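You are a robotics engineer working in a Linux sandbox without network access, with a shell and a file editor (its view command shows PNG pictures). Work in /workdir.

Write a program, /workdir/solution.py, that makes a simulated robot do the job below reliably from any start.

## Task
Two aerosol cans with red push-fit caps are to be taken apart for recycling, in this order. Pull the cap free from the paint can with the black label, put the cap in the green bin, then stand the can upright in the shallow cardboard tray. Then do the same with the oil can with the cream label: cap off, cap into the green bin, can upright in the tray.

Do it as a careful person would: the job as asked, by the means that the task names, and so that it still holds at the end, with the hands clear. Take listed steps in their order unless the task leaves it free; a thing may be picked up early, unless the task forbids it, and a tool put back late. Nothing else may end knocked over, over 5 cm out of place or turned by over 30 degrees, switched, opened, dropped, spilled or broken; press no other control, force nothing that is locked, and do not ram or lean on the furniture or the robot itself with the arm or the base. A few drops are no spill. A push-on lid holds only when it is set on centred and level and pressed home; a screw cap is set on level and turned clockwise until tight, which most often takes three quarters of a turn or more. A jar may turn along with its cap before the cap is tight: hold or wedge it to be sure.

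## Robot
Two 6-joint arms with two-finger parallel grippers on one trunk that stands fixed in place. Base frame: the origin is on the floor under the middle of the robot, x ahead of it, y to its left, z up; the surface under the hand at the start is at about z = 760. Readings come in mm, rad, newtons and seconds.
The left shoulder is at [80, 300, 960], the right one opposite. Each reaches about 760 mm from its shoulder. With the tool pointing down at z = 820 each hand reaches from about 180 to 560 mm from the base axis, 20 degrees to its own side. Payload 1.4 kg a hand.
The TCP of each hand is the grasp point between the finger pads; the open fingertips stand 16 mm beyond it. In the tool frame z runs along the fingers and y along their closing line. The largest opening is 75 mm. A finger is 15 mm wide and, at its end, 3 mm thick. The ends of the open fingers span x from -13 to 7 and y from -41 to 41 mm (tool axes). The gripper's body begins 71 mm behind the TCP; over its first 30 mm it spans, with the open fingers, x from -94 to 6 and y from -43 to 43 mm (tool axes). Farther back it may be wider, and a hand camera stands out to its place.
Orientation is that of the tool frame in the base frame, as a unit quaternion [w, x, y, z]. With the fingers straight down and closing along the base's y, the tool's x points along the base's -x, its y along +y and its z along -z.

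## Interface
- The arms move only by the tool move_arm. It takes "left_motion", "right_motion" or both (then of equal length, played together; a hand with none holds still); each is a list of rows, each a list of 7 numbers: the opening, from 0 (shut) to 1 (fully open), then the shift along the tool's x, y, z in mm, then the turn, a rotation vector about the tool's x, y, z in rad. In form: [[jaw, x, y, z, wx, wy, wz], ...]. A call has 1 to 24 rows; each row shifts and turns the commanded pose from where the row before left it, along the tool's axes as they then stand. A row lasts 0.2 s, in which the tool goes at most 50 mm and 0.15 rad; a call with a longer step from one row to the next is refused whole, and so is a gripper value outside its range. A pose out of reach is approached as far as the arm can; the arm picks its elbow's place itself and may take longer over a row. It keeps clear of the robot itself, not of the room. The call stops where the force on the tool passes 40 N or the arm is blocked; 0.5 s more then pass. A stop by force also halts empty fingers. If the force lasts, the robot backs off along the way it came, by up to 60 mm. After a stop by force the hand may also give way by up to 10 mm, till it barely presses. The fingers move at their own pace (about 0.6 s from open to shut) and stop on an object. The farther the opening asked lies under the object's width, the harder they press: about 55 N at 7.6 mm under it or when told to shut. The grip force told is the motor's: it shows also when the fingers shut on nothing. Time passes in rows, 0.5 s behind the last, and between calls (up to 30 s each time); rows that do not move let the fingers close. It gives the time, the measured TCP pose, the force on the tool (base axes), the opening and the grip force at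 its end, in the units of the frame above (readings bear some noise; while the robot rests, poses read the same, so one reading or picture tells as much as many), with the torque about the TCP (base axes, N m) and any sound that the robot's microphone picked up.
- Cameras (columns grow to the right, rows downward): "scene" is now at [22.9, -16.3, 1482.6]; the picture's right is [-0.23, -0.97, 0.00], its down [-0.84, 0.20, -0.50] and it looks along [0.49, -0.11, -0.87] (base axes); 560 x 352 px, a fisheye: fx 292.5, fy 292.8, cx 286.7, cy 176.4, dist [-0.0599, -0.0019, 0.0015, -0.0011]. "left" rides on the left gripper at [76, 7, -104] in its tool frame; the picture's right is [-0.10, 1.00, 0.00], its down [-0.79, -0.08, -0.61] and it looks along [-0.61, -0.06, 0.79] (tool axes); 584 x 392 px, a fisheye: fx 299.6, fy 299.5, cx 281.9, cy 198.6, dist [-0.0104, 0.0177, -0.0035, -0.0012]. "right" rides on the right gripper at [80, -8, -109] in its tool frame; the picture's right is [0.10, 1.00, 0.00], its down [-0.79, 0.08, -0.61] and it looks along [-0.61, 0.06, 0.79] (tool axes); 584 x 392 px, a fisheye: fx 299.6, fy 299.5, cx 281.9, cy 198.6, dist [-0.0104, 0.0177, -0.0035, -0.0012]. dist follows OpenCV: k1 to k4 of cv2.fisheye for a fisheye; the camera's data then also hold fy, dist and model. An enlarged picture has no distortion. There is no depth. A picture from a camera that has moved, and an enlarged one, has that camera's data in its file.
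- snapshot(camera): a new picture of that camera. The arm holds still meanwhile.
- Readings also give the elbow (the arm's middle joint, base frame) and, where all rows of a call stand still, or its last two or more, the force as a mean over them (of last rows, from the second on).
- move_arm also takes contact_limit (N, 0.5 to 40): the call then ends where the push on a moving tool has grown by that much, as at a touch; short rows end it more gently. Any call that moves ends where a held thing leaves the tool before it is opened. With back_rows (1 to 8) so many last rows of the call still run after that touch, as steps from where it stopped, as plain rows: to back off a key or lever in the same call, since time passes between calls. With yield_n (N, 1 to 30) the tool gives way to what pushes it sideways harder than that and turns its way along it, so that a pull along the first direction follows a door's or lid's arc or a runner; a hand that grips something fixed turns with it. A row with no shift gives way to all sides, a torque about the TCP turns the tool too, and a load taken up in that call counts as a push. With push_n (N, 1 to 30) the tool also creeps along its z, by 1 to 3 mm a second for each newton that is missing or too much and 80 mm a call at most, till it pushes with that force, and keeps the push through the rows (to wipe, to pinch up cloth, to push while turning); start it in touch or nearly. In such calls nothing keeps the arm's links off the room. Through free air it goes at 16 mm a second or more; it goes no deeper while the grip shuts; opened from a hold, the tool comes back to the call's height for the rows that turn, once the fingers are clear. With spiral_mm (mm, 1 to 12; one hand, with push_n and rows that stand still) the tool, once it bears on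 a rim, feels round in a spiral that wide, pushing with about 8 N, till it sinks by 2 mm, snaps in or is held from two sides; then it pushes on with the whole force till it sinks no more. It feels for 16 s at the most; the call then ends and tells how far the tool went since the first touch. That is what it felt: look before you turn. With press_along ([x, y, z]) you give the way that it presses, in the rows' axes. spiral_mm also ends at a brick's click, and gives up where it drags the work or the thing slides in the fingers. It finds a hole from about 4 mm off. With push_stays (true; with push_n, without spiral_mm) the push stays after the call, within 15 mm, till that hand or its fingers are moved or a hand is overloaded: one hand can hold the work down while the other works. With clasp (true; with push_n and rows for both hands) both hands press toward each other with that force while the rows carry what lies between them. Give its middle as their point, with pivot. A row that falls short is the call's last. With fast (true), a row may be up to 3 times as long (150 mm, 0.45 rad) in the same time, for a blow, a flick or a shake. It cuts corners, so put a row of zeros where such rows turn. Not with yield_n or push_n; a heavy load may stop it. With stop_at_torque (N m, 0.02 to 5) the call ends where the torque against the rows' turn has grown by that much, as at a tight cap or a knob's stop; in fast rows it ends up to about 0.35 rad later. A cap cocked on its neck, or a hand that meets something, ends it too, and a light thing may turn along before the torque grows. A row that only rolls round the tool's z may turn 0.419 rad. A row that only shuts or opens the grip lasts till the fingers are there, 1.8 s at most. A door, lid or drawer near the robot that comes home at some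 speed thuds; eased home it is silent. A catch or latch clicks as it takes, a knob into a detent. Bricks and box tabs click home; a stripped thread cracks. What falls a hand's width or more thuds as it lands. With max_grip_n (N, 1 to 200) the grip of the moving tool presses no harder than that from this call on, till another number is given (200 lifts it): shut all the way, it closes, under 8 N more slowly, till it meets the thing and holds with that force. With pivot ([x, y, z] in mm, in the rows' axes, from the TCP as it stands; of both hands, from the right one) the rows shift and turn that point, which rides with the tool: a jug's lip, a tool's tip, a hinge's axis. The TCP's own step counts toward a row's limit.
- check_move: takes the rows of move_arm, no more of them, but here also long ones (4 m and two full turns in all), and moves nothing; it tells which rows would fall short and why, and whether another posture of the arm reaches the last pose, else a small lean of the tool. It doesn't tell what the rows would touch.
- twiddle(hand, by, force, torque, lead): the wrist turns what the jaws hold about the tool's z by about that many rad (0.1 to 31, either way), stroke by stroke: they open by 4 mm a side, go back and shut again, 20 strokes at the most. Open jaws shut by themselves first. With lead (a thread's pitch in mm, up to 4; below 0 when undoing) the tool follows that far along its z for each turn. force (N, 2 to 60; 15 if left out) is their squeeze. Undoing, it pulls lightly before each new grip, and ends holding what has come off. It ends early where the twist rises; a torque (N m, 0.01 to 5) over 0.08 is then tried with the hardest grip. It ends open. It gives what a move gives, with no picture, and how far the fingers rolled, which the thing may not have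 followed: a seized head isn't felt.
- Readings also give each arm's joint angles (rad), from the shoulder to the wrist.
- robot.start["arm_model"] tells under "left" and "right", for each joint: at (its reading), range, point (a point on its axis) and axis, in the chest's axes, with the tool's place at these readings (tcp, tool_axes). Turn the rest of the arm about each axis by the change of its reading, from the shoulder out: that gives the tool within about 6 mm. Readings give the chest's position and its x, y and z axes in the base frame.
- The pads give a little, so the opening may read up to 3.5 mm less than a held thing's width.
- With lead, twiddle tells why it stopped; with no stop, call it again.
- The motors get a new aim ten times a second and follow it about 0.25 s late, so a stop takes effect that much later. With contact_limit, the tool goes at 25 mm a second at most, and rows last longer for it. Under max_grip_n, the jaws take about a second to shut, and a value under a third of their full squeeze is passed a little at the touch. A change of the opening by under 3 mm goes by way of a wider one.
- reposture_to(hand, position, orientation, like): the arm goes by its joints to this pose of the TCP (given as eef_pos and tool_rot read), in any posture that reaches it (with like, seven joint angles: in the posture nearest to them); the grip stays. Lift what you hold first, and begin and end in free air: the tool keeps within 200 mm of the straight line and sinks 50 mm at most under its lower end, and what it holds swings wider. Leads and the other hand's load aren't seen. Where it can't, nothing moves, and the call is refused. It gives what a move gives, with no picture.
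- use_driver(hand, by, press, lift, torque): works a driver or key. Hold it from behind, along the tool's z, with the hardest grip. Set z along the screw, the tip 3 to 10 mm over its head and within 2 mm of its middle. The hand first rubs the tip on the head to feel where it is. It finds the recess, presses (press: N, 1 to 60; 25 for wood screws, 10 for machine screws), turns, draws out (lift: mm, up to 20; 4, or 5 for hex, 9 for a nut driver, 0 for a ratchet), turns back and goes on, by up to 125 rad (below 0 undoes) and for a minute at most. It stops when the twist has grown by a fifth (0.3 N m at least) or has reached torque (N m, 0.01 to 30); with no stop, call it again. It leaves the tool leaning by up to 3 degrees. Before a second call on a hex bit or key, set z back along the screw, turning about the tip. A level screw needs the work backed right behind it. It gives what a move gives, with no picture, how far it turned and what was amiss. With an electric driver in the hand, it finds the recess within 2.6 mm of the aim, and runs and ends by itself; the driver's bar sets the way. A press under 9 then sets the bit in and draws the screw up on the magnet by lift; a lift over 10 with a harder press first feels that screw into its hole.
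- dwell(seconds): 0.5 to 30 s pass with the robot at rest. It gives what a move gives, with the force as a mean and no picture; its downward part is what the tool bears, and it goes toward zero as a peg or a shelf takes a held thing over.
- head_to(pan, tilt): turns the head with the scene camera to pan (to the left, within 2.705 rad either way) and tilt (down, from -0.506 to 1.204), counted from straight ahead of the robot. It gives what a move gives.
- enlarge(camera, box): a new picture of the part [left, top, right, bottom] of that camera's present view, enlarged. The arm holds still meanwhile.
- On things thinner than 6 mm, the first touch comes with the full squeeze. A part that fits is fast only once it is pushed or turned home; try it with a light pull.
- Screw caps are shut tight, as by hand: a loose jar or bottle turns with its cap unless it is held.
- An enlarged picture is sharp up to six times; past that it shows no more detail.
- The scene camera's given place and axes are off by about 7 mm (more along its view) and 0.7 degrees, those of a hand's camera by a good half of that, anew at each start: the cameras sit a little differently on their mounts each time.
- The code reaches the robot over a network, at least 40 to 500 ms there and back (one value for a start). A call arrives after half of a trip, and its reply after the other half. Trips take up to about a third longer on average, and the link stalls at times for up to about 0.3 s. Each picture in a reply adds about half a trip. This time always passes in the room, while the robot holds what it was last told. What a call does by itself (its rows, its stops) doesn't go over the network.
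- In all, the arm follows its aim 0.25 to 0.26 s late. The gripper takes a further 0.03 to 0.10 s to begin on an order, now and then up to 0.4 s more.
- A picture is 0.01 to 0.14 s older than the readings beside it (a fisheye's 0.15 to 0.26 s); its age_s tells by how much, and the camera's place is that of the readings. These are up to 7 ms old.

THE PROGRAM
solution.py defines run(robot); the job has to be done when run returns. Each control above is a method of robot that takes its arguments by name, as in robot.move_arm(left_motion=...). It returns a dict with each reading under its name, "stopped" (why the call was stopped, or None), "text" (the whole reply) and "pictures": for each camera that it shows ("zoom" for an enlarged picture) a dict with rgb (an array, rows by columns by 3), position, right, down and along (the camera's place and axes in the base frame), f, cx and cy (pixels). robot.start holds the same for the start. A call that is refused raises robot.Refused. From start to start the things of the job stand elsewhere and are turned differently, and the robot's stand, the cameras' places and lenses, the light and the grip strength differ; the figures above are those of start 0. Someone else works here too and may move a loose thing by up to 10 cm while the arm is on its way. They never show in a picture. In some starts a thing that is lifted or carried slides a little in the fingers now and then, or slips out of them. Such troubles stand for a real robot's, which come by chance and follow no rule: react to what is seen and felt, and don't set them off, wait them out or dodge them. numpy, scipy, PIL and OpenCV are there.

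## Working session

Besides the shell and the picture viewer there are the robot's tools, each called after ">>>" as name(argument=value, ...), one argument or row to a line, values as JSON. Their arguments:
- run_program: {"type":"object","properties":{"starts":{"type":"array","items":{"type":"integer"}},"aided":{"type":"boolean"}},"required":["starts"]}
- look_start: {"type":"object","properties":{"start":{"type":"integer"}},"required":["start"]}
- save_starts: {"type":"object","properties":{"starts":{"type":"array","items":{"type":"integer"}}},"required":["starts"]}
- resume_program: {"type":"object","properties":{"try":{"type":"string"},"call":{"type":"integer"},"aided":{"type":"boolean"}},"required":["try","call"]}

Start 0 reads:
clock: 0.0
left_eef_pos: [306.4, 300.9, 884.7]
left_tool_rot: [0.002, 0.003, 1.0, 0.004]
left_force: [-0.6, 0.7, 1.1]
left_wrist_torque: [0.01, 0.0, 0.02]
left_opening: 74.9
left_grip_force: 0.1
left_joint angles: [0.002, 0.138, 0.0, 2.065, 0.934, 1.578, -0.003]
left_elbow: [115.9, 299.9, 1220.9]
right_eef_pos: [498.2, -301.9, 876.6]
right_tool_rot: [0.004, -0.003, 1.0, -0.003]
right_force: [0.1, -0.1, 0.3]
right_wrist_torque: [0.03, 0.0, -0.03]
right_opening: 74.9
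right_grip_force: 0.0
right_joint angles: [0.0, 0.908, 0.0, 0.925, 1.3, 1.578, -0.005]
right_elbow: [287.8, -300.0, 1123.0]
chest position: [0.1, 0.2, 960.0]
chest axes: [[1.0, 0.0, 0.0], [0.0, 1.0, 0.0], [0.0, 0.0, 1.0]]
head pan, tilt: [-0.232, 1.045]
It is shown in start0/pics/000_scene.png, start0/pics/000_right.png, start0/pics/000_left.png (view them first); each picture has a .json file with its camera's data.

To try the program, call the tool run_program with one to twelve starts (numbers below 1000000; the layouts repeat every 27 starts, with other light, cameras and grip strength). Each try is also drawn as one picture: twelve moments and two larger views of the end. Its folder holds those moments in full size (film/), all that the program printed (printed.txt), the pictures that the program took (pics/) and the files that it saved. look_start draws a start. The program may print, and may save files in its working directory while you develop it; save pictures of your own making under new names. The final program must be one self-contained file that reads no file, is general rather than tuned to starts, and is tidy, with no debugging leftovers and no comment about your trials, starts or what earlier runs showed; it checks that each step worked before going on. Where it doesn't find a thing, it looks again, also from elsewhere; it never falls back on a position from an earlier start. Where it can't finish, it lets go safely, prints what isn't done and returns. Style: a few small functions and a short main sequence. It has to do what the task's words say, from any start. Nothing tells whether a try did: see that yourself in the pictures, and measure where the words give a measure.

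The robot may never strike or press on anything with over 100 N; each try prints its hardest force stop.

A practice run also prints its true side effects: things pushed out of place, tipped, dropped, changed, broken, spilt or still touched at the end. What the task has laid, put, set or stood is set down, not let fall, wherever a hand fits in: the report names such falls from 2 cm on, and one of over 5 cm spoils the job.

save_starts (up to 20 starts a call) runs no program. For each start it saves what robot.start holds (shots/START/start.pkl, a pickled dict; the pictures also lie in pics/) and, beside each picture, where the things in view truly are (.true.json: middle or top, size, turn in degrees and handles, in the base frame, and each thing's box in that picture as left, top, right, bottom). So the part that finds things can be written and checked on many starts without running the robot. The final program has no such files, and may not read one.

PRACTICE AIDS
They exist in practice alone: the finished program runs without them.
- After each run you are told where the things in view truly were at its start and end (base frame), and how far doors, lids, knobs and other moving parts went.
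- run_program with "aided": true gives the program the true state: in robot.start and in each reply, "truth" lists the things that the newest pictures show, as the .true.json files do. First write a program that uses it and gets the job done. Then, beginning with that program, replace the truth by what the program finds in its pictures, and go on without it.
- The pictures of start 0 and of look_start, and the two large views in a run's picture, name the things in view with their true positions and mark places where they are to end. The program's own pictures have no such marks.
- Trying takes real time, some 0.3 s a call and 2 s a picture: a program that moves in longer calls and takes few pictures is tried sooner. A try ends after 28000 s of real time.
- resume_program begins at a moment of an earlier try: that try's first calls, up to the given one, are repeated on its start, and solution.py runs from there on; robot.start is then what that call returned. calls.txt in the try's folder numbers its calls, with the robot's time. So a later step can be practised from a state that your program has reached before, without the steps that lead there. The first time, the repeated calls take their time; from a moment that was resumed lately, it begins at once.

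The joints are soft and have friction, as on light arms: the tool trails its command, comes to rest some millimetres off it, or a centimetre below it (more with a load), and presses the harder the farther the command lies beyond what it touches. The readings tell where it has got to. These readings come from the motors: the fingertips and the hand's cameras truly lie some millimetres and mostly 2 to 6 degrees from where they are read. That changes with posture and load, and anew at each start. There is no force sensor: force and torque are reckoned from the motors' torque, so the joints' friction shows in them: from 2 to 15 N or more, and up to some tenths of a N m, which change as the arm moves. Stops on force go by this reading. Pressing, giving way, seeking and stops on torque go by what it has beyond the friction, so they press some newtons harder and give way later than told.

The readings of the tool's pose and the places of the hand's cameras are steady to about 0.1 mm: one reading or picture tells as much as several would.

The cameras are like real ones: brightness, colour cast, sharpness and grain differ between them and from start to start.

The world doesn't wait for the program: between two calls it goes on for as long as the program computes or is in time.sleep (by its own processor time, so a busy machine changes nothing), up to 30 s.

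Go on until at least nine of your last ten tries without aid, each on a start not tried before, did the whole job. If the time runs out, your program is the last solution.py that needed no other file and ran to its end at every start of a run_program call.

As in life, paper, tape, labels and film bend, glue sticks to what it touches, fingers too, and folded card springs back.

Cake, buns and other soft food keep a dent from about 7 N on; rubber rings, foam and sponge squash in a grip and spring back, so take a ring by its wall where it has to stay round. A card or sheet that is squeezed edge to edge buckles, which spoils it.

```bash
cd /workdir; ls -laR . | head -50; cat start0/pics/*.json; nproc; free -g; python3 -c "import cv2, scipy, numpy; print(cv2.__version__, scipy.__version__, numpy.__version__)"
```

```text
.:
total 16
drwxr-xr-x  4 agent agent 4096 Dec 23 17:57 .
drwxr-xr-x 22 root  root  4096 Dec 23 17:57 ..
drwxr-xr-x  2 agent agent 4096 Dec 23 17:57 pics
drwxr-xr-x  3 agent agent 4096 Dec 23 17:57 start0

./pics:
total 8
drwxr-xr-x 2 agent agent 4096 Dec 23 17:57 .
drwxr-xr-x 4 agent agent 4096 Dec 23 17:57 ..

./start0:
total 12
drwxr-xr-x 3 agent agent 4096 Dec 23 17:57 .
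drwxr-xr-x 4 agent agent 4096 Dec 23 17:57 ..
drwxr-xr-x 2 agent agent 4096 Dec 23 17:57 pics

./start0/pics:
total 844
drwxr-xr-x 2 agent agent   4096 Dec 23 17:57 .
drwxr-xr-x 3 agent agent   4096 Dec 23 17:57 ..
-rw-r--r-- 1 agent agent    274 Jan  1  1970 000_left.json
-rw-r--r-- 1 agent agent 282795 Jan  1  1970 000_left.png
-rw-r--r-- 1 agent agent    273 Jan  1  1970 000_right.json
-rw-r--r-- 1 agent agent 267050 Jan  1  1970 000_right.png
-rw-r--r-- 1 agent agent    274 Jan  1  1970 000_scene.json
-rw-r--r-- 1 agent agent 286361 Jan  1  1970 000_scene.png
{"position": [229.7, 307.7, 988.6], "right": [0.1022, 0.9947, 0.0077], "down": [0.7837, -0.0852, 0.6153], "along": [0.6127, -0.0569, -0.7883], "f": 299.6, "cx": 281.9, "cy": 198.6, "fy": 299.5, "dist": [-0.0104, 0.0177, -0.0035, -0.0012], "model": "fisheye", "age_s": 0.212}{"position": [416.4, -309.8, 985.9], "right": [-0.1025, 0.9947, -0.009], "down": [0.7805, 0.086, 0.6192], "along": [0.6166, 0.0564, -0.7852], "f": 299.6, "cx": 281.9, "cy": 198.6, "fy": 299.5, "dist": [-0.0104, 0.0177, -0.0035, -0.0012], "model": "fisheye", "age_s": 0.213}{"position": [22.9, -16.3, 1482.6], "right": [-0.2293, -0.9733, 0.0], "down": [-0.8425, 0.1985, -0.5008], "along": [0.4875, -0.1149, -0.8655], "f": 292.5, "cx": 286.7, "cy": 176.4, "fy": 292.8, "dist": [-0.0599, -0.0019, 0.0015, -0.0011], "model": "fisheye", "age_s": 0.215}2
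               total        used        free      shared  buff/cache   available
Mem:               3           0           3           0           0           3
Swap:              0           0           0
4.12.0 1.16.1 2.3.5
```

View /workdir/start0/pics/000_scene.png

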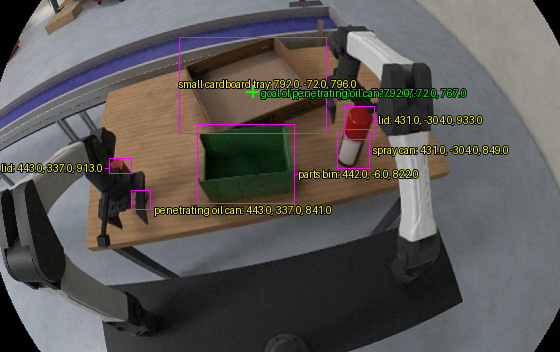

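View /workdir/start0/pics/000_right.png

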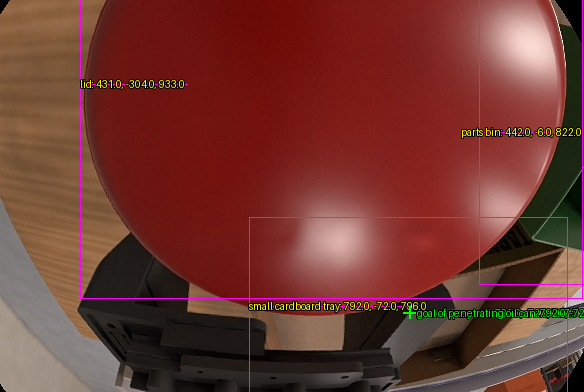

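View /workdir/start0/pics/000_left.png

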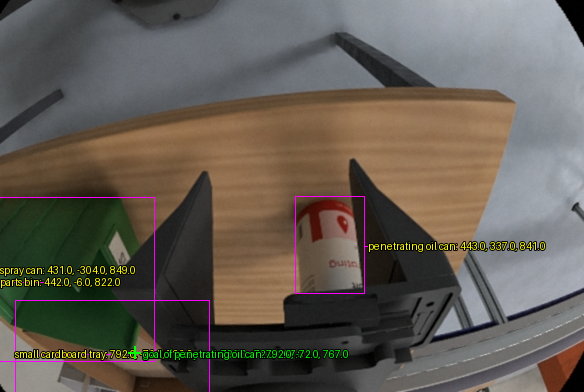

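>>> save_starts(
  starts=[0,1,2,3,4,5,6,7,8,9,10,11,12,13,14,15,16,17,18,19],
)

```text
shots/0: start.pkl, pics/000_scene.true.json, pics/000_right.true.json, pics/000_left.true.json
shots/1: start.pkl, pics/000_scene.true.json, pics/000_right.true.json, pics/000_left.true.json
shots/2: start.pkl, pics/000_scene.true.json, pics/000_right.true.json, pics/000_left.true.json
shots/3: start.pkl, pics/000_scene.true.json, pics/000_right.true.json, pics/000_left.true.json
shots/4: start.pkl, pics/000_scene.true.json, pics/000_right.true.json, pics/000_left.true.json
shots/5: start.pkl, pics/000_scene.true.json, pics/000_right.true.json, pics/000_left.true.json
shots/6: start.pkl, pics/000_scene.true.json, pics/000_right.true.json, pics/000_left.true.json
shots/7: start.pkl, pics/000_scene.true.json, pics/000_right.true.json, pics/000_left.true.json
shots/8: start.pkl, pics/000_scene.true.json, pics/000_right.true.json, pics/000_left.true.json
shots/9: start.pkl, pics/000_scene.true.json, pics/000_right.true.json, pics/000_left.true.json
shots/10: start.pkl, pics/000_scene.true.json, pics/000_right.true.json, pics/000_left.true.json
shots/11: start.pkl, pics/000_scene.true.json, pics/000_right.true.json, pics/000_left.true.json
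shots/12: start.pkl, pics/000_scene.true.json, pics/000_right.true.json, pics/000_left.true.json
shots/13: start.pkl, pics/000_scene.true.json, pics/000_right.true.json, pics/000_left.true.json
shots/14: start.pkl, pics/000_scene.true.json, pics/000_right.true.json, pics/000_left.true.json
shots/15: start.pkl, pics/000_scene.true.json, pics/000_right.true.json, pics/000_left.true.json
shots/16: start.pkl, pics/000_scene.true.json, pics/000_right.true.json, pics/000_left.true.json
shots/17: start.pkl, pics/000_scene.true.json, pics/000_right.true.json, pics/000_left.true.json
shots/18: start.pkl, pics/000_scene.true.json, pics/000_right.true.json, pics/000_left.true.json
shots/19: start.pkl, pics/000_scene.true.json, pics/000_right.true.json, pics/000_left.true.json
```

>>> look_start(
  start=1,
)

```text
clock: 0.0
left_eef_pos: [397.4, 299.4, 885.5]
left_tool_rot: [0.001, 0.005, 1.0, 0.003]
left_force: [-0.2, 0.3, 0.6]
left_wrist_torque: [-0.01, 0.01, 0.02]
left_opening: 74.9
left_grip_force: 0.1
left_joint angles: [0.005, 0.466, 0.0, 1.627, 1.047, 1.578, -0.003]
left_elbow: [198.9, 298.8, 1196.0]
right_eef_pos: [397.8, -300.1, 884.4]
right_tool_rot: [0.002, -0.004, 1.0, -0.003]
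right_force: [0.1, 1.0, -0.1]
right_wrist_torque: [0.0, -0.01, 0.01]
right_opening: 74.9
right_grip_force: 0.1
right_joint angles: [0.003, 0.468, 0.0, 1.628, 1.044, 1.578, -0.003]
right_elbow: [198.7, -299.0, 1196.0]
chest position: [-0.1, -0.0, 959.9]
chest axes: [[1.0, 0.0, 0.0], [0.0, 1.0, 0.0], [0.0, 0.0, 1.0]]
head pan, tilt: [-0.567, 1.065]
pictures: runs/002_start1/pics/000_scene.png, runs/002_start1/pics/000_right.png, runs/002_start1/pics/000_left.png
```

```bash
cd /workdir; cat shots/0/pics/000_scene.true.json; echo; python3 -c "
import pickle
d=pickle.load(open('shots/0/start.pkl','rb'))
for k,v in d.items():
    if k=='pictures':
        for c,p in v.items(): print(c,{a:(b.shape if hasattr(b,'shape') else b) for a,b in p.items()})
    else: print(k,repr(v))
"
```

```text
{"time_s": 0.0, "things": [{"name": "spray can", "centre": [431.0, -304.0, 849.0], "size": [66.0, 66.0, 179.0], "yaw": -13.0, "tilt": 0, "foot_top_z": [760.0, 939.0], "box": [337, 129, 369, 168]}, {"name": "lid", "centre": [431.0, -304.0, 933.0], "size": [66.0, 66.0, 51.0], "yaw": -13.0, "tilt": 0, "foot_top_z": [907.0, 959.0], "box": [344, 106, 374, 139]}, {"name": "small cardboard tray", "centre": [792.0, -72.0, 796.0], "size": [385.0, 385.0, 72.0], "yaw": -76.0, "tilt": 0, "foot_top_z": [760.0, 832.0], "box": [179, 37, 326, 133]}, {"name": "penetrating oil can", "centre": [443.0, 337.0, 841.0], "size": [66.0, 66.0, 162.0], "yaw": -128.0, "tilt": 0, "foot_top_z": [760.0, 921.0], "box": [131, 190, 150, 209]}, {"name": "lid", "centre": [443.0, 337.0, 913.0], "size": [66.0, 66.0, 46.0], "yaw": -128.0, "tilt": 0, "foot_top_z": [890.0, 936.0], "box": [109, 158, 131, 173]}, {"name": "parts bin", "centre": [442.0, -6.0, 822.0], "size": [150.0, 235.0, 125.0], "yaw": 174.0, "tilt": 0, "foot_top_z":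 [760.0, 885.0], "handles": [[454.0, 108.0, 825.0]], "box": [197, 124, 294, 203]}]}
stopped None
text 'clock: 0.0\nleft_eef_pos: [306.4, 300.9, 884.7]\nleft_tool_rot: [0.002, 0.003, 1.0, 0.004]\nleft_force: [-0.6, 0.7, 1.1]\nleft_wrist_torque: [0.01, 0.0, 0.02]\nleft_opening: 74.9\nleft_grip_force: 0.1\nleft_joint angles: [0.002, 0.138, 0.0, 2.065, 0.934, 1.578, -0.003]\nleft_elbow: [115.9, 299.9, 1220.9]\nright_eef_pos: [498.2, -301.9, 876.6]\nright_tool_rot: [0.004, -0.003, 1.0, -0.003]\nright_force: [0.1, -0.1, 0.3]\nright_wrist_torque: [0.03, 0.0, -0.03]\nright_opening: 74.9\nright_grip_force: 0.0\nright_joint angles: [0.0, 0.908, 0.0, 0.925, 1.3, 1.578, -0.005]\nright_elbow: [287.8, -300.0, 1123.0]\nchest position: [0.1, 0.2, 960.0]\nchest axes: [[1.0, 0.0, 0.0], [0.0, 1.0, 0.0], [0.0, 0.0, 1.0]]\nhead pan, tilt: [-0.232, 1.045]'
clock 0.0
left_eef_pos [306.4, 300.9, 884.7]
left_tool_rot [0.002, 0.003, 1.0, 0.004]
left_force [-0.6, 0.7, 1.1]
left_wrist_torque [0.01, 0.0, 0.02]
left_opening 74.9
left_grip_force 0.1
left_joint angles [0.002, 0.138, 0.0, 2.065, 0.934, 1.578, -0.003]
left_elbow [115.9, 299.9, 1220.9]
right_eef_pos [498.2, -301.9, 876.6]
right_tool_rot [0.004, -0.003, 1.0, -0.003]
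right_force [0.1, -0.1, 0.3]
right_wrist_torque [0.03, 0.0, -0.03]
right_opening 74.9
right_grip_force 0.0
right_joint angles [0.0, 0.908, 0.0, 0.925, 1.3, 1.578, -0.005]
right_elbow [287.8, -300.0, 1123.0]
chest position [0.1, 0.2, 960.0]
chest axes [[1.0, 0.0, 0.0], [0.0, 1.0, 0.0], [0.0, 0.0, 1.0]]
head pan, tilt [-0.232, 1.045]
scene {'position': (3,), 'right': (3,), 'down': (3,), 'along': (3,), 'f': 292.5, 'cx': 286.7, 'cy': 176.4, 'fy': 292.8, 'dist': (4,), 'model': 'fisheye', 'age_s': 0.215, 'rgb': (352, 560, 3)}
right {'position': (3,), 'right': (3,), 'down': (3,), 'along': (3,), 'f': 299.6, 'cx': 281.9, 'cy': 198.6, 'fy': 299.5, 'dist': (4,), 'model': 'fisheye', 'age_s': 0.213, 'rgb': (392, 584, 3)}
left {'position': (3,), 'right': (3,), 'down': (3,), 'along': (3,), 'f': 299.6, 'cx': 281.9, 'cy': 198.6, 'fy': 299.5, 'dist': (4,), 'model': 'fisheye', 'age_s': 0.212, 'rgb': (392, 584, 3)}
arm_model {'left': {'at': [0.00122, 0.13823, 0.0, 2.06507, 0.93427, 1.57813, -0.00384], 'range': [[-2.58309, 3.01942], [-1.53589, 2.05949], [0.0, 0.0], [0.03491, 3.05433], [-1.53589, 1.53589], [0.03491, 3.10669], [-2.05949, 2.05949]], 'point': [[60.0, 300.0, -40.9], [80.0, 300.0, 0.0], [80.0, 300.0, 0.0], [116.4, 299.9, 261.5], [349.5, 299.6, 165.0], [389.3, 299.6, 91.2], [349.9, 299.9, 55.7]], 'axis': [[0.0, 0.0, -1.0], [0.0011, 1.0, 0.0], [0.0, 0.0, 0.0], [0.0011, 1.0, 0.0], [0.0011, 1.0, 0.0], [1.0, -0.0011, 0.0041], [-0.0041, -0.0074, 1.0]], 'slides': [False, False, False, False, False, False, False], 'tcp': [306.5, 301.1, -75.4], 'tool_axes': [[-1.0, 0.005, -0.0041], [0.005, 1.0, 0.0074], [0.0041, 0.0074, -1.0]]}, 'right': {'at': [-0.00052, 0.90687, 0.0, 0.92555, 1.30027, 1.57865, -0.00541], 'range': [[-2.58309, 3.01942], [-1.53589, 2.05949], [0.0, 0.0], [0.03491, 3.05433],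 [-1.53589, 1.53589], [0.03491, 3.10669], [-2.05949, 2.05949]], 'point': [[60.0, -300.0, -40.9], [80.0, -300.0, 0.0], [80.0, -300.0, 0.0], [287.9, -300.1, 162.7], [540.1, -300.2, 157.3], [580.3, -300.3, 83.7], [541.1, -300.5, 48.0]], 'axis': [[0.0, 0.0, 1.0], [0.0005, 1.0, 0.0], [0.0, 0.0, 0.0], [0.0005, 1.0, 0.0], [0.0005, 1.0, 0.0], [-1.0, 0.0005, -0.0091], [0.0091, -0.0078, -0.9999]], 'slides': [False, False, False, False, False, False, False], 'tcp': [498.3, -301.8, -83.4], 'tool_axes': [[-1.0, -0.0048, -0.009], [-0.0047, 1.0, -0.0079], [0.0091, -0.0078, -0.9999]]}}
```

>>> save_starts(
  starts=[20,21,22,23,24,25,26],
)

```text
shots/20: start.pkl, pics/000_scene.true.json, pics/000_right.true.json, pics/000_left.true.json
shots/21: start.pkl, pics/000_scene.true.json, pics/000_right.true.json, pics/000_left.true.json
shots/22: start.pkl, pics/000_scene.true.json, pics/000_right.true.json, pics/000_left.true.json
shots/23: start.pkl, pics/000_scene.true.json, pics/000_right.true.json, pics/000_left.true.json
shots/24: start.pkl, pics/000_scene.true.json, pics/000_right.true.json, pics/000_left.true.json
shots/25: start.pkl, pics/000_scene.true.json, pics/000_right.true.json, pics/000_left.true.json
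shots/26: start.pkl, pics/000_scene.true.json, pics/000_right.true.json, pics/000_left.true.json
```

View /workdir/runs/002_start1/pics/000_scene.png

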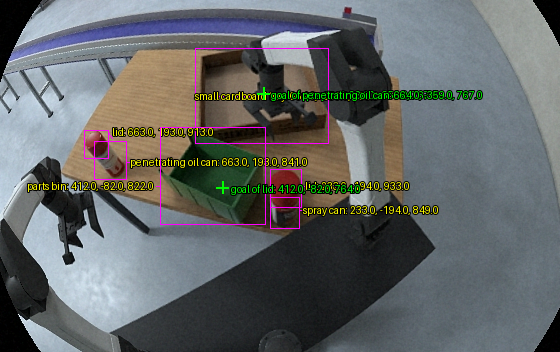

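```bash
cd /workdir; cat > tab.py <<'E'
import json,pickle,numpy as np
for s in range(27):
    d=pickle.load(open(f'shots/{s}/start.pkl','rb'))
    th={}
    for c in ['scene','left','right']:
        for t in json.load(open(f'shots/{s}/pics/000_{c}.true.json'))['things']:
            th[(t['name'],tuple(t['centre']))]=t
    print(s,'L',d['left_eef_pos'],'R',d['right_eef_pos'],'head',d['head pan, tilt'],'chest',d['chest position'], d['pictures']['scene']['position'])
    for k,t in th.items(): print('    ',t['name'],t['centre'],t['size'],t['yaw'],t['foot_top_z'])
E
python3 tab.py
```

```text
0 L [306.4, 300.9, 884.7] R [498.2, -301.9, 876.6] head [-0.232, 1.045] chest [0.1, 0.2, 960.0] [  22.9  -16.3 1482.6]
     spray can [431.0, -304.0, 849.0] [66.0, 66.0, 179.0] -13.0 [760.0, 939.0]
     lid [431.0, -304.0, 933.0] [66.0, 66.0, 51.0] -13.0 [907.0, 959.0]
     small cardboard tray [792.0, -72.0, 796.0] [385.0, 385.0, 72.0] -76.0 [760.0, 832.0]
     penetrating oil can [443.0, 337.0, 841.0] [66.0, 66.0, 162.0] -128.0 [760.0, 921.0]
     lid [443.0, 337.0, 913.0] [66.0, 66.0, 46.0] -128.0 [890.0, 936.0]
     parts bin [442.0, -6.0, 822.0] [150.0, 235.0, 125.0] 174.0 [760.0, 885.0]Traceback (most recent call last):
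  File "/workdir/tab.py", line 7, in <module>
    th[(t['name'],tuple(t['centre']))]=t
                        ~^^^^^^^^^^
KeyError: 'centre'
```

```bash
cd /workdir; cat > mont.py <<'E'
import pickle,numpy as np,cv2
for part in range(3):
    ims=[]
    for s in range(part*9,part*9+9):
        d=pickle.load(open(f'shots/{s}/start.pkl','rb'))
        im=d['pictures']['scene']['rgb'][:,:,::-1].copy()
        cv2.putText(im,str(s),(5,25),0,0.9,(0,255,255),2)
        ims.append(im)
    cv2.imwrite(f'pics/mont{part}.png',np.vstack([np.hstack(ims[i*3:i*3+3]) for i in range(3)]))
E
python3 mont.py
```

```text
(no output)
```

```bash
cd /workdir; cat shots/1/pics/*.true.json; sed -i "s/th\[(t\['name'\],tuple(t\['centre'\]))\]=t/if 'centre' in t: th[(t['name'],tuple(t['centre']))]=t/" tab.py; python3 tab.py
```

```text
{"time_s": 0.0, "things": [{"name": "spray can", "centre": [233.0, -194.0, 849.0], "size": [66.0, 66.0, 179.0], "yaw": -91.0, "tilt": 0, "foot_top_z": [760.0, 939.0]}, {"name": "lid", "centre": [233.0, -194.0, 933.0], "size": [66.0, 66.0, 51.0], "yaw": -91.0, "tilt": 0, "foot_top_z": [907.0, 959.0]}, {"name": "bin green", "top": [412.0, -82.0, 764.0], "size": [136.0, 221.0], "yaw": 122.0}, {"name": "small cardboard tray", "centre": [664.0, -359.0, 796.0], "size": [385.0, 385.0, 72.0], "yaw": 67.0, "tilt": 0, "foot_top_z": [760.0, 832.0], "box": [-57, 249, 107, 388]}, {"name": "penetrating oil can", "centre": [663.0, 193.0, 841.0], "size": [66.0, 66.0, 162.0], "yaw": -82.0, "tilt": 0, "foot_top_z": [760.0, 921.0], "box": [215, 282, 261, 340]}, {"name": "lid", "centre": [663.0, 193.0, 913.0], "size": [66.0, 66.0, 46.0], "yaw": -82.0, "tilt": 0, "foot_top_z": [890.0, 936.0], "box": [205, 413, 216, 421]}, {"name": "parts bin", "centre": [412.0, -82.0, 822.0], "size":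 [150.0, 235.0, 125.0], "yaw": 122.0, "tilt": 0, "foot_top_z": [760.0, 885.0], "handles": [[508.0, -21.0, 825.0]], "box": [-52, 65, 88, 355]}]}{"time_s": 0.0, "things": [{"name": "spray can", "centre": [233.0, -194.0, 849.0], "size": [66.0, 66.0, 179.0], "yaw": -91.0, "tilt": 0, "foot_top_z": [760.0, 939.0], "box": [389, -132, 600, 44]}, {"name": "lid", "centre": [233.0, -194.0, 933.0], "size": [66.0, 66.0, 51.0], "yaw": -91.0, "tilt": 0, "foot_top_z": [907.0, 959.0]}, {"name": "bin green", "top": [412.0, -82.0, 764.0], "size": [136.0, 221.0], "yaw": 122.0}, {"name": "small cardboard tray", "centre": [664.0, -359.0, 796.0], "size": [385.0, 385.0, 72.0], "yaw": 67.0, "tilt": 0, "foot_top_z": [760.0, 832.0], "box": [57, 87, 352, 360]}, {"name": "penetrating oil can", "centre": [663.0, 193.0, 841.0], "size": [66.0, 66.0, 162.0], "yaw": -82.0, "tilt": 0, "foot_top_z": [760.0, 921.0], "box": [483, 278, 567, 377]}, {"name": "lid", "centre": [663.0, 193.0, 913.0], "size": [66.0, 66.0, 46.0], "yaw": -82.0, "tilt": 0, "foot_top_z": [890.0, 936.0], "box": [513, 339, 571, 395]}, {"name": "parts bin", "centre": [412.0, -82.0, 822.0], "size": [150.0, 235.0, 125.0], "yaw": 122.0, "tilt": 0, "foot_top_z": [760.0, 885.0], "handles": [[508.0, -21.0, 825.0]], "box": [399, -4, 615, 349]}]}{"time_s": 0.0, "things": [{"name": "spray can", "centre": [233.0, -194.0, 849.0], "size": [66.0, 66.0, 179.0], "yaw": -91.0, "tilt": 0, "foot_top_z": [760.0, 939.0], "box": [270, 197, 299, 228]}, {"name": "lid", "centre": [233.0, -194.0, 933.0], "size": [66.0, 66.0, 51.0], "yaw": -91.0, "tilt": 0, "foot_top_z": [907.0, 959.0], "box": [270, 169, 301, 207]}, {"name": "bin green", "top": [412.0, -82.0, 764.0], "size": [136.0, 221.0], "yaw": 122.0}, {"name": "small cardboard tray", "centre": [664.0, -359.0,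 796.0], "size": [385.0, 385.0, 72.0], "yaw": 67.0, "tilt": 0, "foot_top_z": [760.0, 832.0], "box": [195, 48, 328, 143]}, {"name": "penetrating oil can", "centre": [663.0, 193.0, 841.0], "size": [66.0, 66.0, 162.0], "yaw": -82.0, "tilt": 0, "foot_top_z": [760.0, 921.0], "box": [94, 141, 126, 179]}, {"name": "lid", "centre": [663.0, 193.0, 913.0], "size": [66.0, 66.0, 46.0], "yaw": -82.0, "tilt": 0, "foot_top_z": [890.0, 936.0], "box": [84, 130, 108, 158]}, {"name": "parts bin", "centre": [412.0, -82.0, 822.0], "size": [150.0, 235.0, 125.0], "yaw": 122.0, "tilt": 0, "foot_top_z": [760.0, 885.0], "handles": [[508.0, -21.0, 825.0]], "box": [160, 127, 265, 224]}]}0 L [306.4, 300.9, 884.7] R [498.2, -301.9, 876.6] head [-0.232, 1.045] chest [0.1, 0.2, 960.0] [  22.9  -16.3 1482.6]
     spray can [431.0, -304.0, 849.0] [66.0, 66.0, 179.0] -13.0 [760.0, 939.0]
     lid [431.0, -304.0, 933.0] [66.0, 66.0, 51.0] -13.0 [907.0, 959.0]
     small cardboard tray [792.0, -72.0, 796.0] [385.0, 385.0, 72.0] -76.0 [760.0, 832.0]
     penetrating oil can [443.0, 337.0, 841.0] [66.0, 66.0, 162.0] -128.0 [760.0, 921.0]
     lid [443.0, 337.0, 913.0] [66.0, 66.0, 46.0] -128.0 [890.0, 936.0]
     parts bin [442.0, -6.0, 822.0] [150.0, 235.0, 125.0] 174.0 [760.0, 885.0]
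1 L [397.4, 299.4, 885.5] R [397.8, -300.1, 884.4] head [-0.567, 1.065] chest [-0.1, -0.0, 959.9] [  12.6  -37.3 1481.3]
     spray can [233.0, -194.0, 849.0] [66.0, 66.0, 179.0] -91.0 [760.0, 939.0]
     lid [233.0, -194.0, 933.0] [66.0, 66.0, 51.0] -91.0 [907.0, 959.0]
     small cardboard tray [664.0, -359.0, 796.0] [385.0, 385.0, 72.0] 67.0 [760.0, 832.0]
     penetrating oil can [663.0, 193.0, 841.0] [66.0, 66.0, 162.0] -82.0 [760.0, 921.0]
     lid [663.0, 193.0, 913.0] [66.0, 66.0, 46.0] -82.0 [890.0, 936.0]
     parts bin [412.0, -82.0, 822.0] [150.0, 235.0, 125.0] 122.0 [760.0, 885.0]
2 L [397.7, 299.9, 885.7] R [306.8, -300.3, 884.6] head [0.22, 1.187] chest [0.1, 0.0, 960.0] [  12.4   13.2 1473.3]
     spray can [477.0, -221.0, 849.0] [66.0, 66.0, 179.0] -6.0 [760.0, 939.0]
     lid [477.0, -221.0, 933.0] [66.0, 66.0, 51.0] -6.0 [907.0, 959.0]
     small cardboard tray [819.0, -144.0, 796.0] [385.0, 385.0, 72.0] -47.0 [760.0, 832.0]
     penetrating oil can [581.0, 230.0, 841.0] [66.0, 66.0, 162.0] 51.0 [760.0, 921.0]
     lid [581.0, 230.0, 913.0] [66.0, 66.0, 46.0] 51.0 [890.0, 936.0]
     parts bin [445.0, -50.0, 822.0] [150.0, 235.0, 125.0] 0.0 [760.0, 885.0]
3 L [396.9, 300.5, 884.8] R [264.9, -587.3, 885.6] head [-0.265, 0.757] chest [0.0, -0.1, 960.1] [  39.4  -23.3 1505.7]
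     spray can [490.0, -426.0, 849.0] [66.0, 66.0, 179.0] 175.0 [760.0, 939.0]
     lid [490.0, -426.0, 933.0] [66.0, 66.0, 51.0] 175.0 [907.0, 959.0]
     small cardboard tray [776.0, -143.0, 796.0] [385.0, 385.0, 72.0] -10.0 [760.0, 832.0]
     penetrating oil can [461.0, 182.0, 841.0] [66.0, 66.0, 162.0] 43.0 [760.0, 921.0]
     lid [461.0, 182.0, 913.0] [66.0, 66.0, 46.0] 43.0 [890.0, 936.0]
4 L [396.5, 299.3, 885.8] R [398.0, -303.2, 884.6] head [0.042, 1.201] chest [-0.2, 0.0, 960.0] [  12.9    2.5 1472.6]
     spray can [374.0, -166.0, 849.0] [66.0, 66.0, 179.0] -25.0 [760.0, 939.0]
     lid [374.0, -166.0, 933.0] [66.0, 66.0, 51.0] -25.0 [907.0, 959.0]
     small cardboard tray [750.0, 100.0, 796.0] [385.0, 385.0, 72.0] -90.0 [760.0, 832.0]
     penetrating oil can [502.0, 309.0, 841.0] [66.0, 66.0, 162.0] -168.0 [760.0, 921.0]
     lid [502.0, 309.0, 913.0] [66.0, 66.0, 46.0] -168.0 [890.0, 936.0]
     parts bin [390.0, 113.0, 822.0] [150.0, 235.0, 125.0] 180.0 [760.0, 885.0]
5 L [397.3, 301.9, 885.6] R [238.0, -606.8, 881.4] head [-0.524, 0.826] chest [-0.0, -0.1, 960.0] [  27.5  -42.5 1499.9]
     spray can [491.0, -541.0, 849.0] [66.0, 66.0, 179.0] 62.0 [760.0, 939.0]
     lid [491.0, -541.0, 933.0] [66.0, 66.0, 51.0] 62.0 [907.0, 959.0]
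     small cardboard tray [781.0, -177.0, 796.0] [385.0, 385.0, 72.0] 170.0 [760.0, 832.0]
     penetrating oil can [541.0, 153.0, 841.0] [66.0, 66.0, 162.0] -36.0 [760.0, 921.0]
     lid [541.0, 153.0, 913.0] [66.0, 66.0, 46.0] -36.0 [890.0, 936.0]
6 L [397.6, 300.7, 885.8] R [305.9, -297.9, 884.3] head [-0.269, 0.623] chest [0.1, 0.0, 960.1] [  44.9  -25.1 1518. ]
     spray can [481.0, -251.0, 849.0] [66.0, 66.0, 179.0] 77.0 [760.0, 939.0]
     lid [481.0, -251.0, 933.0] [66.0, 66.0, 51.0] 77.0 [907.0, 959.0]
     small cardboard tray [797.0, -221.0, 796.0] [385.0, 385.0, 72.0] 98.0 [760.0, 832.0]
     penetrating oil can [589.0, 256.0, 841.0] [66.0, 66.0, 162.0] 14.0 [760.0, 921.0]
     lid [589.0, 256.0, 913.0] [66.0, 66.0, 46.0] 14.0 [890.0, 936.0]
     parts bin [463.0, -54.0, 822.0] [150.0, 235.0, 125.0] 167.0 [760.0, 885.0]
7 L [398.6, 301.9, 885.2] R [397.9, -301.7, 886.4] head [0.531, 0.888] chest [0.1, -0.1, 959.9] [  24.1   41.2 1494.6]
     spray can [680.0, 139.0, 849.0] [66.0, 66.0, 179.0] -73.0 [760.0, 939.0]
     lid [680.0, 139.0, 933.0] [66.0, 66.0, 51.0] -73.0 [907.0, 959.0]
     small cardboard tray [656.0, 536.0, 796.0] [385.0, 385.0, 72.0] -57.0 [760.0, 832.0]
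     penetrating oil can [206.0, 566.0, 841.0] [66.0, 66.0, 162.0] -3.0 [760.0, 921.0]
     lid [206.0, 566.0, 913.0] [66.0, 66.0, 46.0] -3.0 [890.0, 936.0]
     parts bin [400.0, 308.0, 822.0] [150.0, 235.0, 125.0] 45.0 [760.0, 885.0]
8 L [398.0, 297.1, 885.6] R [159.1, -539.9, 884.6] head [-0.407, 1.14] chest [0.1, -0.0, 960.1] [  12.5  -25.3 1476.2]
     spray can [308.0, -563.0, 849.0] [66.0, 66.0, 179.0] -50.0 [760.0, 939.0]
     lid [308.0, -563.0, 933.0] [66.0, 66.0, 51.0] -50.0 [907.0, 959.0]
     small cardboard tray [777.0, -393.0, 796.0] [385.0, 385.0, 72.0] 87.0 [760.0, 832.0]
     penetrating oil can [458.0, 12.0, 841.0] [66.0, 66.0, 162.0] -121.0 [760.0, 921.0]
     lid [458.0, 12.0, 913.0] [66.0, 66.0, 46.0] -121.0 [890.0, 936.0]
     parts bin [369.0, -222.0, 822.0] [150.0, 235.0, 125.0] 18.0 [760.0, 885.0]
9 L [398.8, 300.9, 885.0] R [243.5, -603.5, 889.1] head [-0.33, 0.677] chest [-0.1, 0.1, 960.1] [  41.2  -29.8 1513. ]
     spray can [487.0, -458.0, 849.0] [66.0, 66.0, 179.0] 40.0 [760.0, 939.0]
     lid [487.0, -458.0, 933.0] [66.0, 66.0, 51.0] 40.0 [907.0, 959.0]
     small cardboard tray [761.0, -85.0, 796.0] [385.0, 385.0, 72.0] -88.0 [760.0, 832.0]
     penetrating oil can [387.0, 106.0, 841.0] [66.0, 66.0, 162.0] 171.0 [760.0, 921.0]
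     lid [387.0, 106.0, 913.0] [66.0, 66.0, 46.0] 171.0 [890.0, 936.0]
     parts bin [405.0, -114.0, 822.0] [150.0, 235.0, 125.0] 171.0 [760.0, 885.0]
10 L [397.9, 298.7, 886.7] R [219.0, -616.8, 891.1] head [-0.079, 0.698] chest [0.0, -0.1, 959.9] [  45.    -7.2 1511.1]
     spray can [395.0, -459.0, 849.0] [66.0, 66.0, 179.0] 36.0 [760.0, 939.0]
     lid [395.0, -459.0, 933.0] [66.0, 66.0, 51.0] 36.0 [907.0, 959.0]
     small cardboard tray [710.0, -39.0, 796.0] [385.0, 385.0, 72.0] -5.0 [760.0, 832.0]
     penetrating oil can [425.0, 55.0, 841.0] [66.0, 66.0, 162.0] -41.0 [760.0, 921.0]
     lid [425.0, 55.0, 913.0] [66.0, 66.0, 46.0] -41.0 [890.0, 936.0]
     parts bin [380.0, -239.0, 822.0] [150.0, 235.0, 125.0] 178.0 [760.0, 885.0]
11 L [307.5, 298.7, 884.3] R [497.7, -297.3, 874.9] head [-0.052, 0.812] chest [0.0, -0.1, 959.9] [  39.7   -4.5 1501.1]
     spray can [364.0, -223.0, 849.0] [66.0, 66.0, 179.0] 25.0 [760.0, 939.0]
     lid [364.0, -223.0, 933.0] [66.0, 66.0, 51.0] 25.0 [907.0, 959.0]
     small cardboard tray [754.0, 19.0, 796.0] [385.0, 385.0, 72.0] 73.0 [760.0, 832.0]
     penetrating oil can [501.0, 397.0, 841.0] [66.0, 66.0, 162.0] 19.0 [760.0, 921.0]
     lid [501.0, 397.0, 913.0] [66.0, 66.0, 46.0] 19.0 [890.0, 936.0]
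     parts bin [390.0, 133.0, 822.0] [150.0, 235.0, 125.0] 9.0 [760.0, 885.0]
12 L [398.0, 299.5, 885.9] R [397.5, -302.3, 884.7] head [0.265, 0.761] chest [-0.1, -0.0, 960.0] [  39.3   23.1 1505.3]
     spray can [536.0, -138.0, 849.0] [66.0, 66.0, 179.0] -110.0 [760.0, 939.0]
     lid [536.0, -138.0, 933.0] [66.0, 66.0, 51.0] -110.0 [907.0, 959.0]
     small cardboard tray [740.0, 163.0, 796.0] [385.0, 385.0, 72.0] -90.0 [760.0, 832.0]
     penetrating oil can [459.0, 427.0, 841.0] [66.0, 66.0, 162.0] -97.0 [760.0, 921.0]
     lid [459.0, 427.0, 913.0] [66.0, 66.0, 46.0] -97.0 [890.0, 936.0]
     parts bin [420.0, 88.0, 822.0] [150.0, 235.0, 125.0] -19.0 [760.0, 885.0]
13 L [397.0, 299.8, 886.5] R [275.6, -582.1, 883.3] head [-0.031, 0.983] chest [-0.0, -0.0, 960.2] [  29.2   -2.4 1487.2]
     spray can [414.0, -401.0, 849.0] [66.0, 66.0, 179.0] -39.0 [760.0, 939.0]
     lid [414.0, -401.0, 933.0] [66.0, 66.0, 51.0] -39.0 [907.0, 959.0]
     small cardboard tray [802.0, -152.0, 796.0] [385.0, 385.0, 72.0] -91.0 [760.0, 832.0]
     penetrating oil can [498.0, 199.0, 841.0] [66.0, 66.0, 162.0] -100.0 [760.0, 921.0]
     lid [498.0, 199.0, 913.0] [66.0, 66.0, 46.0] -100.0 [890.0, 936.0]
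     parts bin [435.0, -121.0, 822.0] [150.0, 235.0, 125.0] 169.0 [760.0, 885.0]
14 L [397.2, 297.8, 886.1] R [398.4, -300.9, 884.9] head [0.026, 0.712] chest [-0.1, 0.0, 960.1] [  44.6    2.5 1509.8]
     spray can [344.0, -201.0, 849.0] [66.0, 66.0, 179.0] 155.0 [760.0, 939.0]
     lid [344.0, -201.0, 933.0] [66.0, 66.0, 51.0] 155.0 [907.0, 959.0]
     small cardboard tray [749.0, -292.0, 796.0] [385.0, 385.0, 72.0] 141.0 [760.0, 832.0]
     penetrating oil can [612.0, 214.0, 841.0] [66.0, 66.0, 162.0] -71.0 [760.0, 921.0]
     lid [612.0, 214.0, 913.0] [66.0, 66.0, 46.0] -71.0 [890.0, 936.0]
     parts bin [477.0, 78.0, 822.0] [150.0, 235.0, 125.0] 123.0 [760.0, 885.0]
15 L [498.4, 302.4, 877.9] R [495.4, -298.6, 877.1] head [0.15, 0.887] chest [-0.1, -0.0, 960.0] [  34.6   12.1 1494.8]
     spray can [411.0, -249.0, 849.0] [66.0, 66.0, 179.0] 47.0 [760.0, 939.0]
     lid [411.0, -249.0, 933.0] [66.0, 66.0, 51.0] 47.0 [907.0, 959.0]
     small cardboard tray [706.0, -16.0, 796.0] [385.0, 385.0, 72.0] 101.0 [760.0, 832.0]
     penetrating oil can [428.0, 333.0, 841.0] [66.0, 66.0, 162.0] -9.0 [760.0, 921.0]
     lid [428.0, 333.0, 913.0] [66.0, 66.0, 46.0] -9.0 [890.0, 936.0]
     parts bin [378.0, 50.0, 822.0] [150.0, 235.0, 125.0] 0.0 [760.0, 885.0]
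16 L [396.4, 301.7, 887.4] R [397.8, -299.7, 884.3] head [-0.059, 0.946] chest [0.1, -0.0, 960.1] [  31.5   -4.6 1490. ]
     spray can [337.0, -168.0, 849.0] [66.0, 66.0, 179.0] 146.0 [760.0, 939.0]
     lid [337.0, -168.0, 933.0] [66.0, 66.0, 51.0] 146.0 [907.0, 959.0]
     small cardboard tray [771.0, -204.0, 796.0] [385.0, 385.0, 72.0] -139.0 [760.0, 832.0]
     penetrating oil can [779.0, 334.0, 841.0] [66.0, 66.0, 162.0] 131.0 [760.0, 921.0]
     lid [779.0, 334.0, 913.0] [66.0, 66.0, 46.0] 131.0 [890.0, 936.0]
     parts bin [533.0, 41.0, 822.0] [150.0, 235.0, 125.0] 125.0 [760.0, 885.0]
17 L [397.3, 297.7, 885.4] R [397.9, -299.6, 884.3] head [-0.258, 0.789] chest [-0.0, -0.1, 960.1] [  38.   -22.2 1502.9]
     spray can [570.0, -270.0, 849.0] [66.0, 66.0, 179.0] -130.0 [760.0, 939.0]
     lid [570.0, -270.0, 933.0] [66.0, 66.0, 51.0] -130.0 [907.0, 959.0]
     small cardboard tray [797.0, 54.0, 796.0] [385.0, 385.0, 72.0] -162.0 [760.0, 832.0]
     penetrating oil can [356.0, 144.0, 841.0] [66.0, 66.0, 162.0] -158.0 [760.0, 921.0]
     lid [356.0, 144.0, 913.0] [66.0, 66.0, 46.0] -158.0 [890.0, 936.0]
     parts bin [401.0, -56.0, 822.0] [150.0, 235.0, 125.0] 178.0 [760.0, 885.0]
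18 L [397.6, 301.4, 886.3] R [397.2, -301.9, 885.7] head [-0.209, 0.831] chest [0.0, -0.2, 960.2] [  36.8  -17.6 1499.4]
     spray can [437.0, -199.0, 849.0] [66.0, 66.0, 179.0] -3.0 [760.0, 939.0]
     lid [437.0, -199.0, 933.0] [66.0, 66.0, 51.0] -3.0 [907.0, 959.0]
     small cardboard tray [740.0, -11.0, 796.0] [385.0, 385.0, 72.0] -90.0 [760.0, 832.0]
     penetrating oil can [435.0, 201.0, 841.0] [66.0, 66.0, 162.0] -151.0 [760.0, 921.0]
     lid [435.0, 201.0, 913.0] [66.0, 66.0, 46.0] -151.0 [890.0, 936.0]
     parts bin [450.0, -11.0, 822.0] [150.0, 235.0, 125.0] 0.0 [760.0, 885.0]
19 L [398.1, 300.1, 884.8] R [496.2, -299.7, 875.2] head [-0.241, 0.56] chest [-0.1, 0.1, 960.1] [  47.7  -22.9 1524. ]
     spray can [413.0, -241.0, 849.0] [66.0, 66.0, 179.0] 28.0 [760.0, 939.0]
     lid [413.0, -241.0, 933.0] [66.0, 66.0, 51.0] 28.0 [907.0, 959.0]
     small cardboard tray [790.0, 46.0, 796.0] [385.0, 385.0, 72.0] -90.0 [760.0, 832.0]
     penetrating oil can [550.0, 218.0, 841.0] [66.0, 66.0, 162.0] 0.0 [760.0, 921.0]
     lid [550.0, 218.0, 913.0] [66.0, 66.0, 46.0] 0.0 [890.0, 936.0]
     parts bin [500.0, 46.0, 822.0] [150.0, 235.0, 125.0] 0.0 [760.0, 885.0]
20 L [306.7, 300.3, 886.6] R [398.4, -300.0, 885.7] head [-0.108, 0.757] chest [0.0, -0.2, 960.1] [  42.    -9.6 1505.7]
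     spray can [359.0, -81.0, 849.0] [66.0, 66.0, 179.0] -94.0 [760.0, 939.0]
     lid [359.0, -81.0, 933.0] [66.0, 66.0, 51.0] -94.0 [907.0, 959.0]
     small cardboard tray [777.0, 27.0, 796.0] [385.0, 385.0, 72.0] -164.0 [760.0, 832.0]
     penetrating oil can [466.0, 378.0, 841.0] [66.0, 66.0, 162.0] -65.0 [760.0, 921.0]
     lid [466.0, 378.0, 913.0] [66.0, 66.0, 46.0] -65.0 [890.0, 936.0]
     parts bin [450.0, 97.0, 822.0] [150.0, 235.0, 125.0] 0.0 [760.0, 885.0]
21 L [396.3, 299.1, 887.2] R [394.4, -298.5, 884.5] head [0.703, 1.201] chest [-0.1, -0.1, 960.0] [-1.1000e+00  3.8100e+01  1.4726e+03]
     spray can [515.0, -90.0, 849.0] [66.0, 66.0, 179.0] 99.0 [760.0, 939.0]
     lid [515.0, -90.0, 933.0] [66.0, 66.0, 51.0] 99.0 [907.0, 959.0]
     small cardboard tray [690.0, 157.0, 796.0] [385.0, 385.0, 72.0] -90.0 [760.0, 832.0]
     penetrating oil can [318.0, 476.0, 841.0] [66.0, 66.0, 162.0] -11.0 [760.0, 921.0]
     lid [318.0, 476.0, 913.0] [66.0, 66.0, 46.0] -11.0 [890.0, 936.0]
     parts bin [400.0, 157.0, 822.0] [150.0, 235.0, 125.0] 0.0 [760.0, 885.0]
22 L [307.3, 300.8, 884.9] R [316.3, -546.9, 886.4] head [-0.361, 0.604] chest [0.0, 0.1, 960.0] [  42.8  -33.6 1519.9]
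     spray can [464.0, -359.0, 849.0] [66.0, 66.0, 179.0] 155.0 [760.0, 939.0]
     lid [464.0, -359.0, 933.0] [66.0, 66.0, 51.0] 155.0 [907.0, 959.0]
     small cardboard tray [784.0, -26.0, 796.0] [385.0, 385.0, 72.0] 72.0 [760.0, 832.0]
     penetrating oil can [506.0, 281.0, 841.0] [66.0, 66.0, 162.0] 166.0 [760.0, 921.0]
     lid [506.0, 281.0, 913.0] [66.0, 66.0, 46.0] 166.0 [890.0, 936.0]
     parts bin [430.0, 33.0, 822.0] [150.0, 235.0, 125.0] 6.0 [760.0, 885.0]
23 L [301.3, 301.9, 886.1] R [305.5, -299.8, 883.9] head [0.314, 1.004] chest [-0.0, -0.0, 960.1] [  24.2   22.9 1485.7]
     spray can [495.0, -218.0, 849.0] [66.0, 66.0, 179.0] -154.0 [760.0, 939.0]
     lid [495.0, -218.0, 933.0] [66.0, 66.0, 51.0] -154.0 [907.0, 959.0]
     small cardboard tray [794.0, 37.0, 796.0] [385.0, 385.0, 72.0] 107.0 [760.0, 832.0]
     penetrating oil can [470.0, 238.0, 841.0] [66.0, 66.0, 162.0] -105.0 [760.0, 921.0]
     lid [470.0, 238.0, 913.0] [66.0, 66.0, 46.0] -105.0 [890.0, 936.0]
     parts bin [411.0, 52.0, 822.0] [150.0, 235.0, 125.0] 14.0 [760.0, 885.0]
24 L [399.2, 299.1, 884.9] R [398.2, -297.2, 884.3] head [-0.271, 1.07] chest [-0.0, 0.1, 960.1] [  20.5  -18.5 1480.9]
     spray can [399.0, -431.0, 849.0] [66.0, 66.0, 179.0] -40.0 [760.0, 939.0]
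     lid [399.0, -431.0, 933.0] [66.0, 66.0, 51.0] -40.0 [907.0, 959.0]
     small cardboard tray [828.0, -173.0, 796.0] [385.0, 385.0, 72.0] 170.0 [760.0, 832.0]
     penetrating oil can [550.0, 201.0, 841.0] [66.0, 66.0, 162.0] -56.0 [760.0, 921.0]
     lid [550.0, 201.0, 913.0] [66.0, 66.0, 46.0] -56.0 [890.0, 936.0]
     parts bin [478.0, -121.0, 822.0] [150.0, 235.0, 125.0] 16.0 [760.0, 885.0]
25 L [394.0, 300.3, 889.5] R [309.2, -553.3, 886.3] head [-0.199, 0.805] chest [-0.2, 0.1, 960.1] [  38.4  -17.1 1501.6]
     spray can [480.0, -367.0, 849.0] [66.0, 66.0, 179.0] -45.0 [760.0, 939.0]
     lid [480.0, -367.0, 933.0] [66.0, 66.0, 51.0] -45.0 [907.0, 959.0]
     small cardboard tray [787.0, -52.0, 796.0] [385.0, 385.0, 72.0] -24.0 [760.0, 832.0]
     penetrating oil can [556.0, 281.0, 841.0] [66.0, 66.0, 162.0] 95.0 [760.0, 921.0]
     lid [556.0, 281.0, 913.0] [66.0, 66.0, 46.0] 95.0 [890.0, 936.0]
     parts bin [443.0, -50.0, 822.0] [150.0, 235.0, 125.0] 0.0 [760.0, 885.0]
26 L [397.4, 299.5, 884.4] R [282.6, -579.9, 881.8] head [-0.311, 1.196] chest [-0.0, -0.1, 959.9] [  10.4  -18.1 1472.8]
     spray can [445.0, -393.0, 849.0] [66.0, 66.0, 179.0] -79.0 [760.0, 939.0]
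     lid [445.0, -393.0, 933.0] [66.0, 66.0, 51.0] -79.0 [907.0, 959.0]
     small cardboard tray [761.0, -6.0, 796.0] [385.0, 385.0, 72.0] 78.0 [760.0, 832.0]
     penetrating oil can [367.0, 209.0, 841.0] [66.0, 66.0, 162.0] 20.0 [760.0, 921.0]
     lid [367.0, 209.0, 913.0] [66.0, 66.0, 46.0] 20.0 [890.0, 936.0]
     parts bin [355.0, -142.0, 822.0] [150.0, 235.0, 125.0] 13.0 [760.0, 885.0]
```

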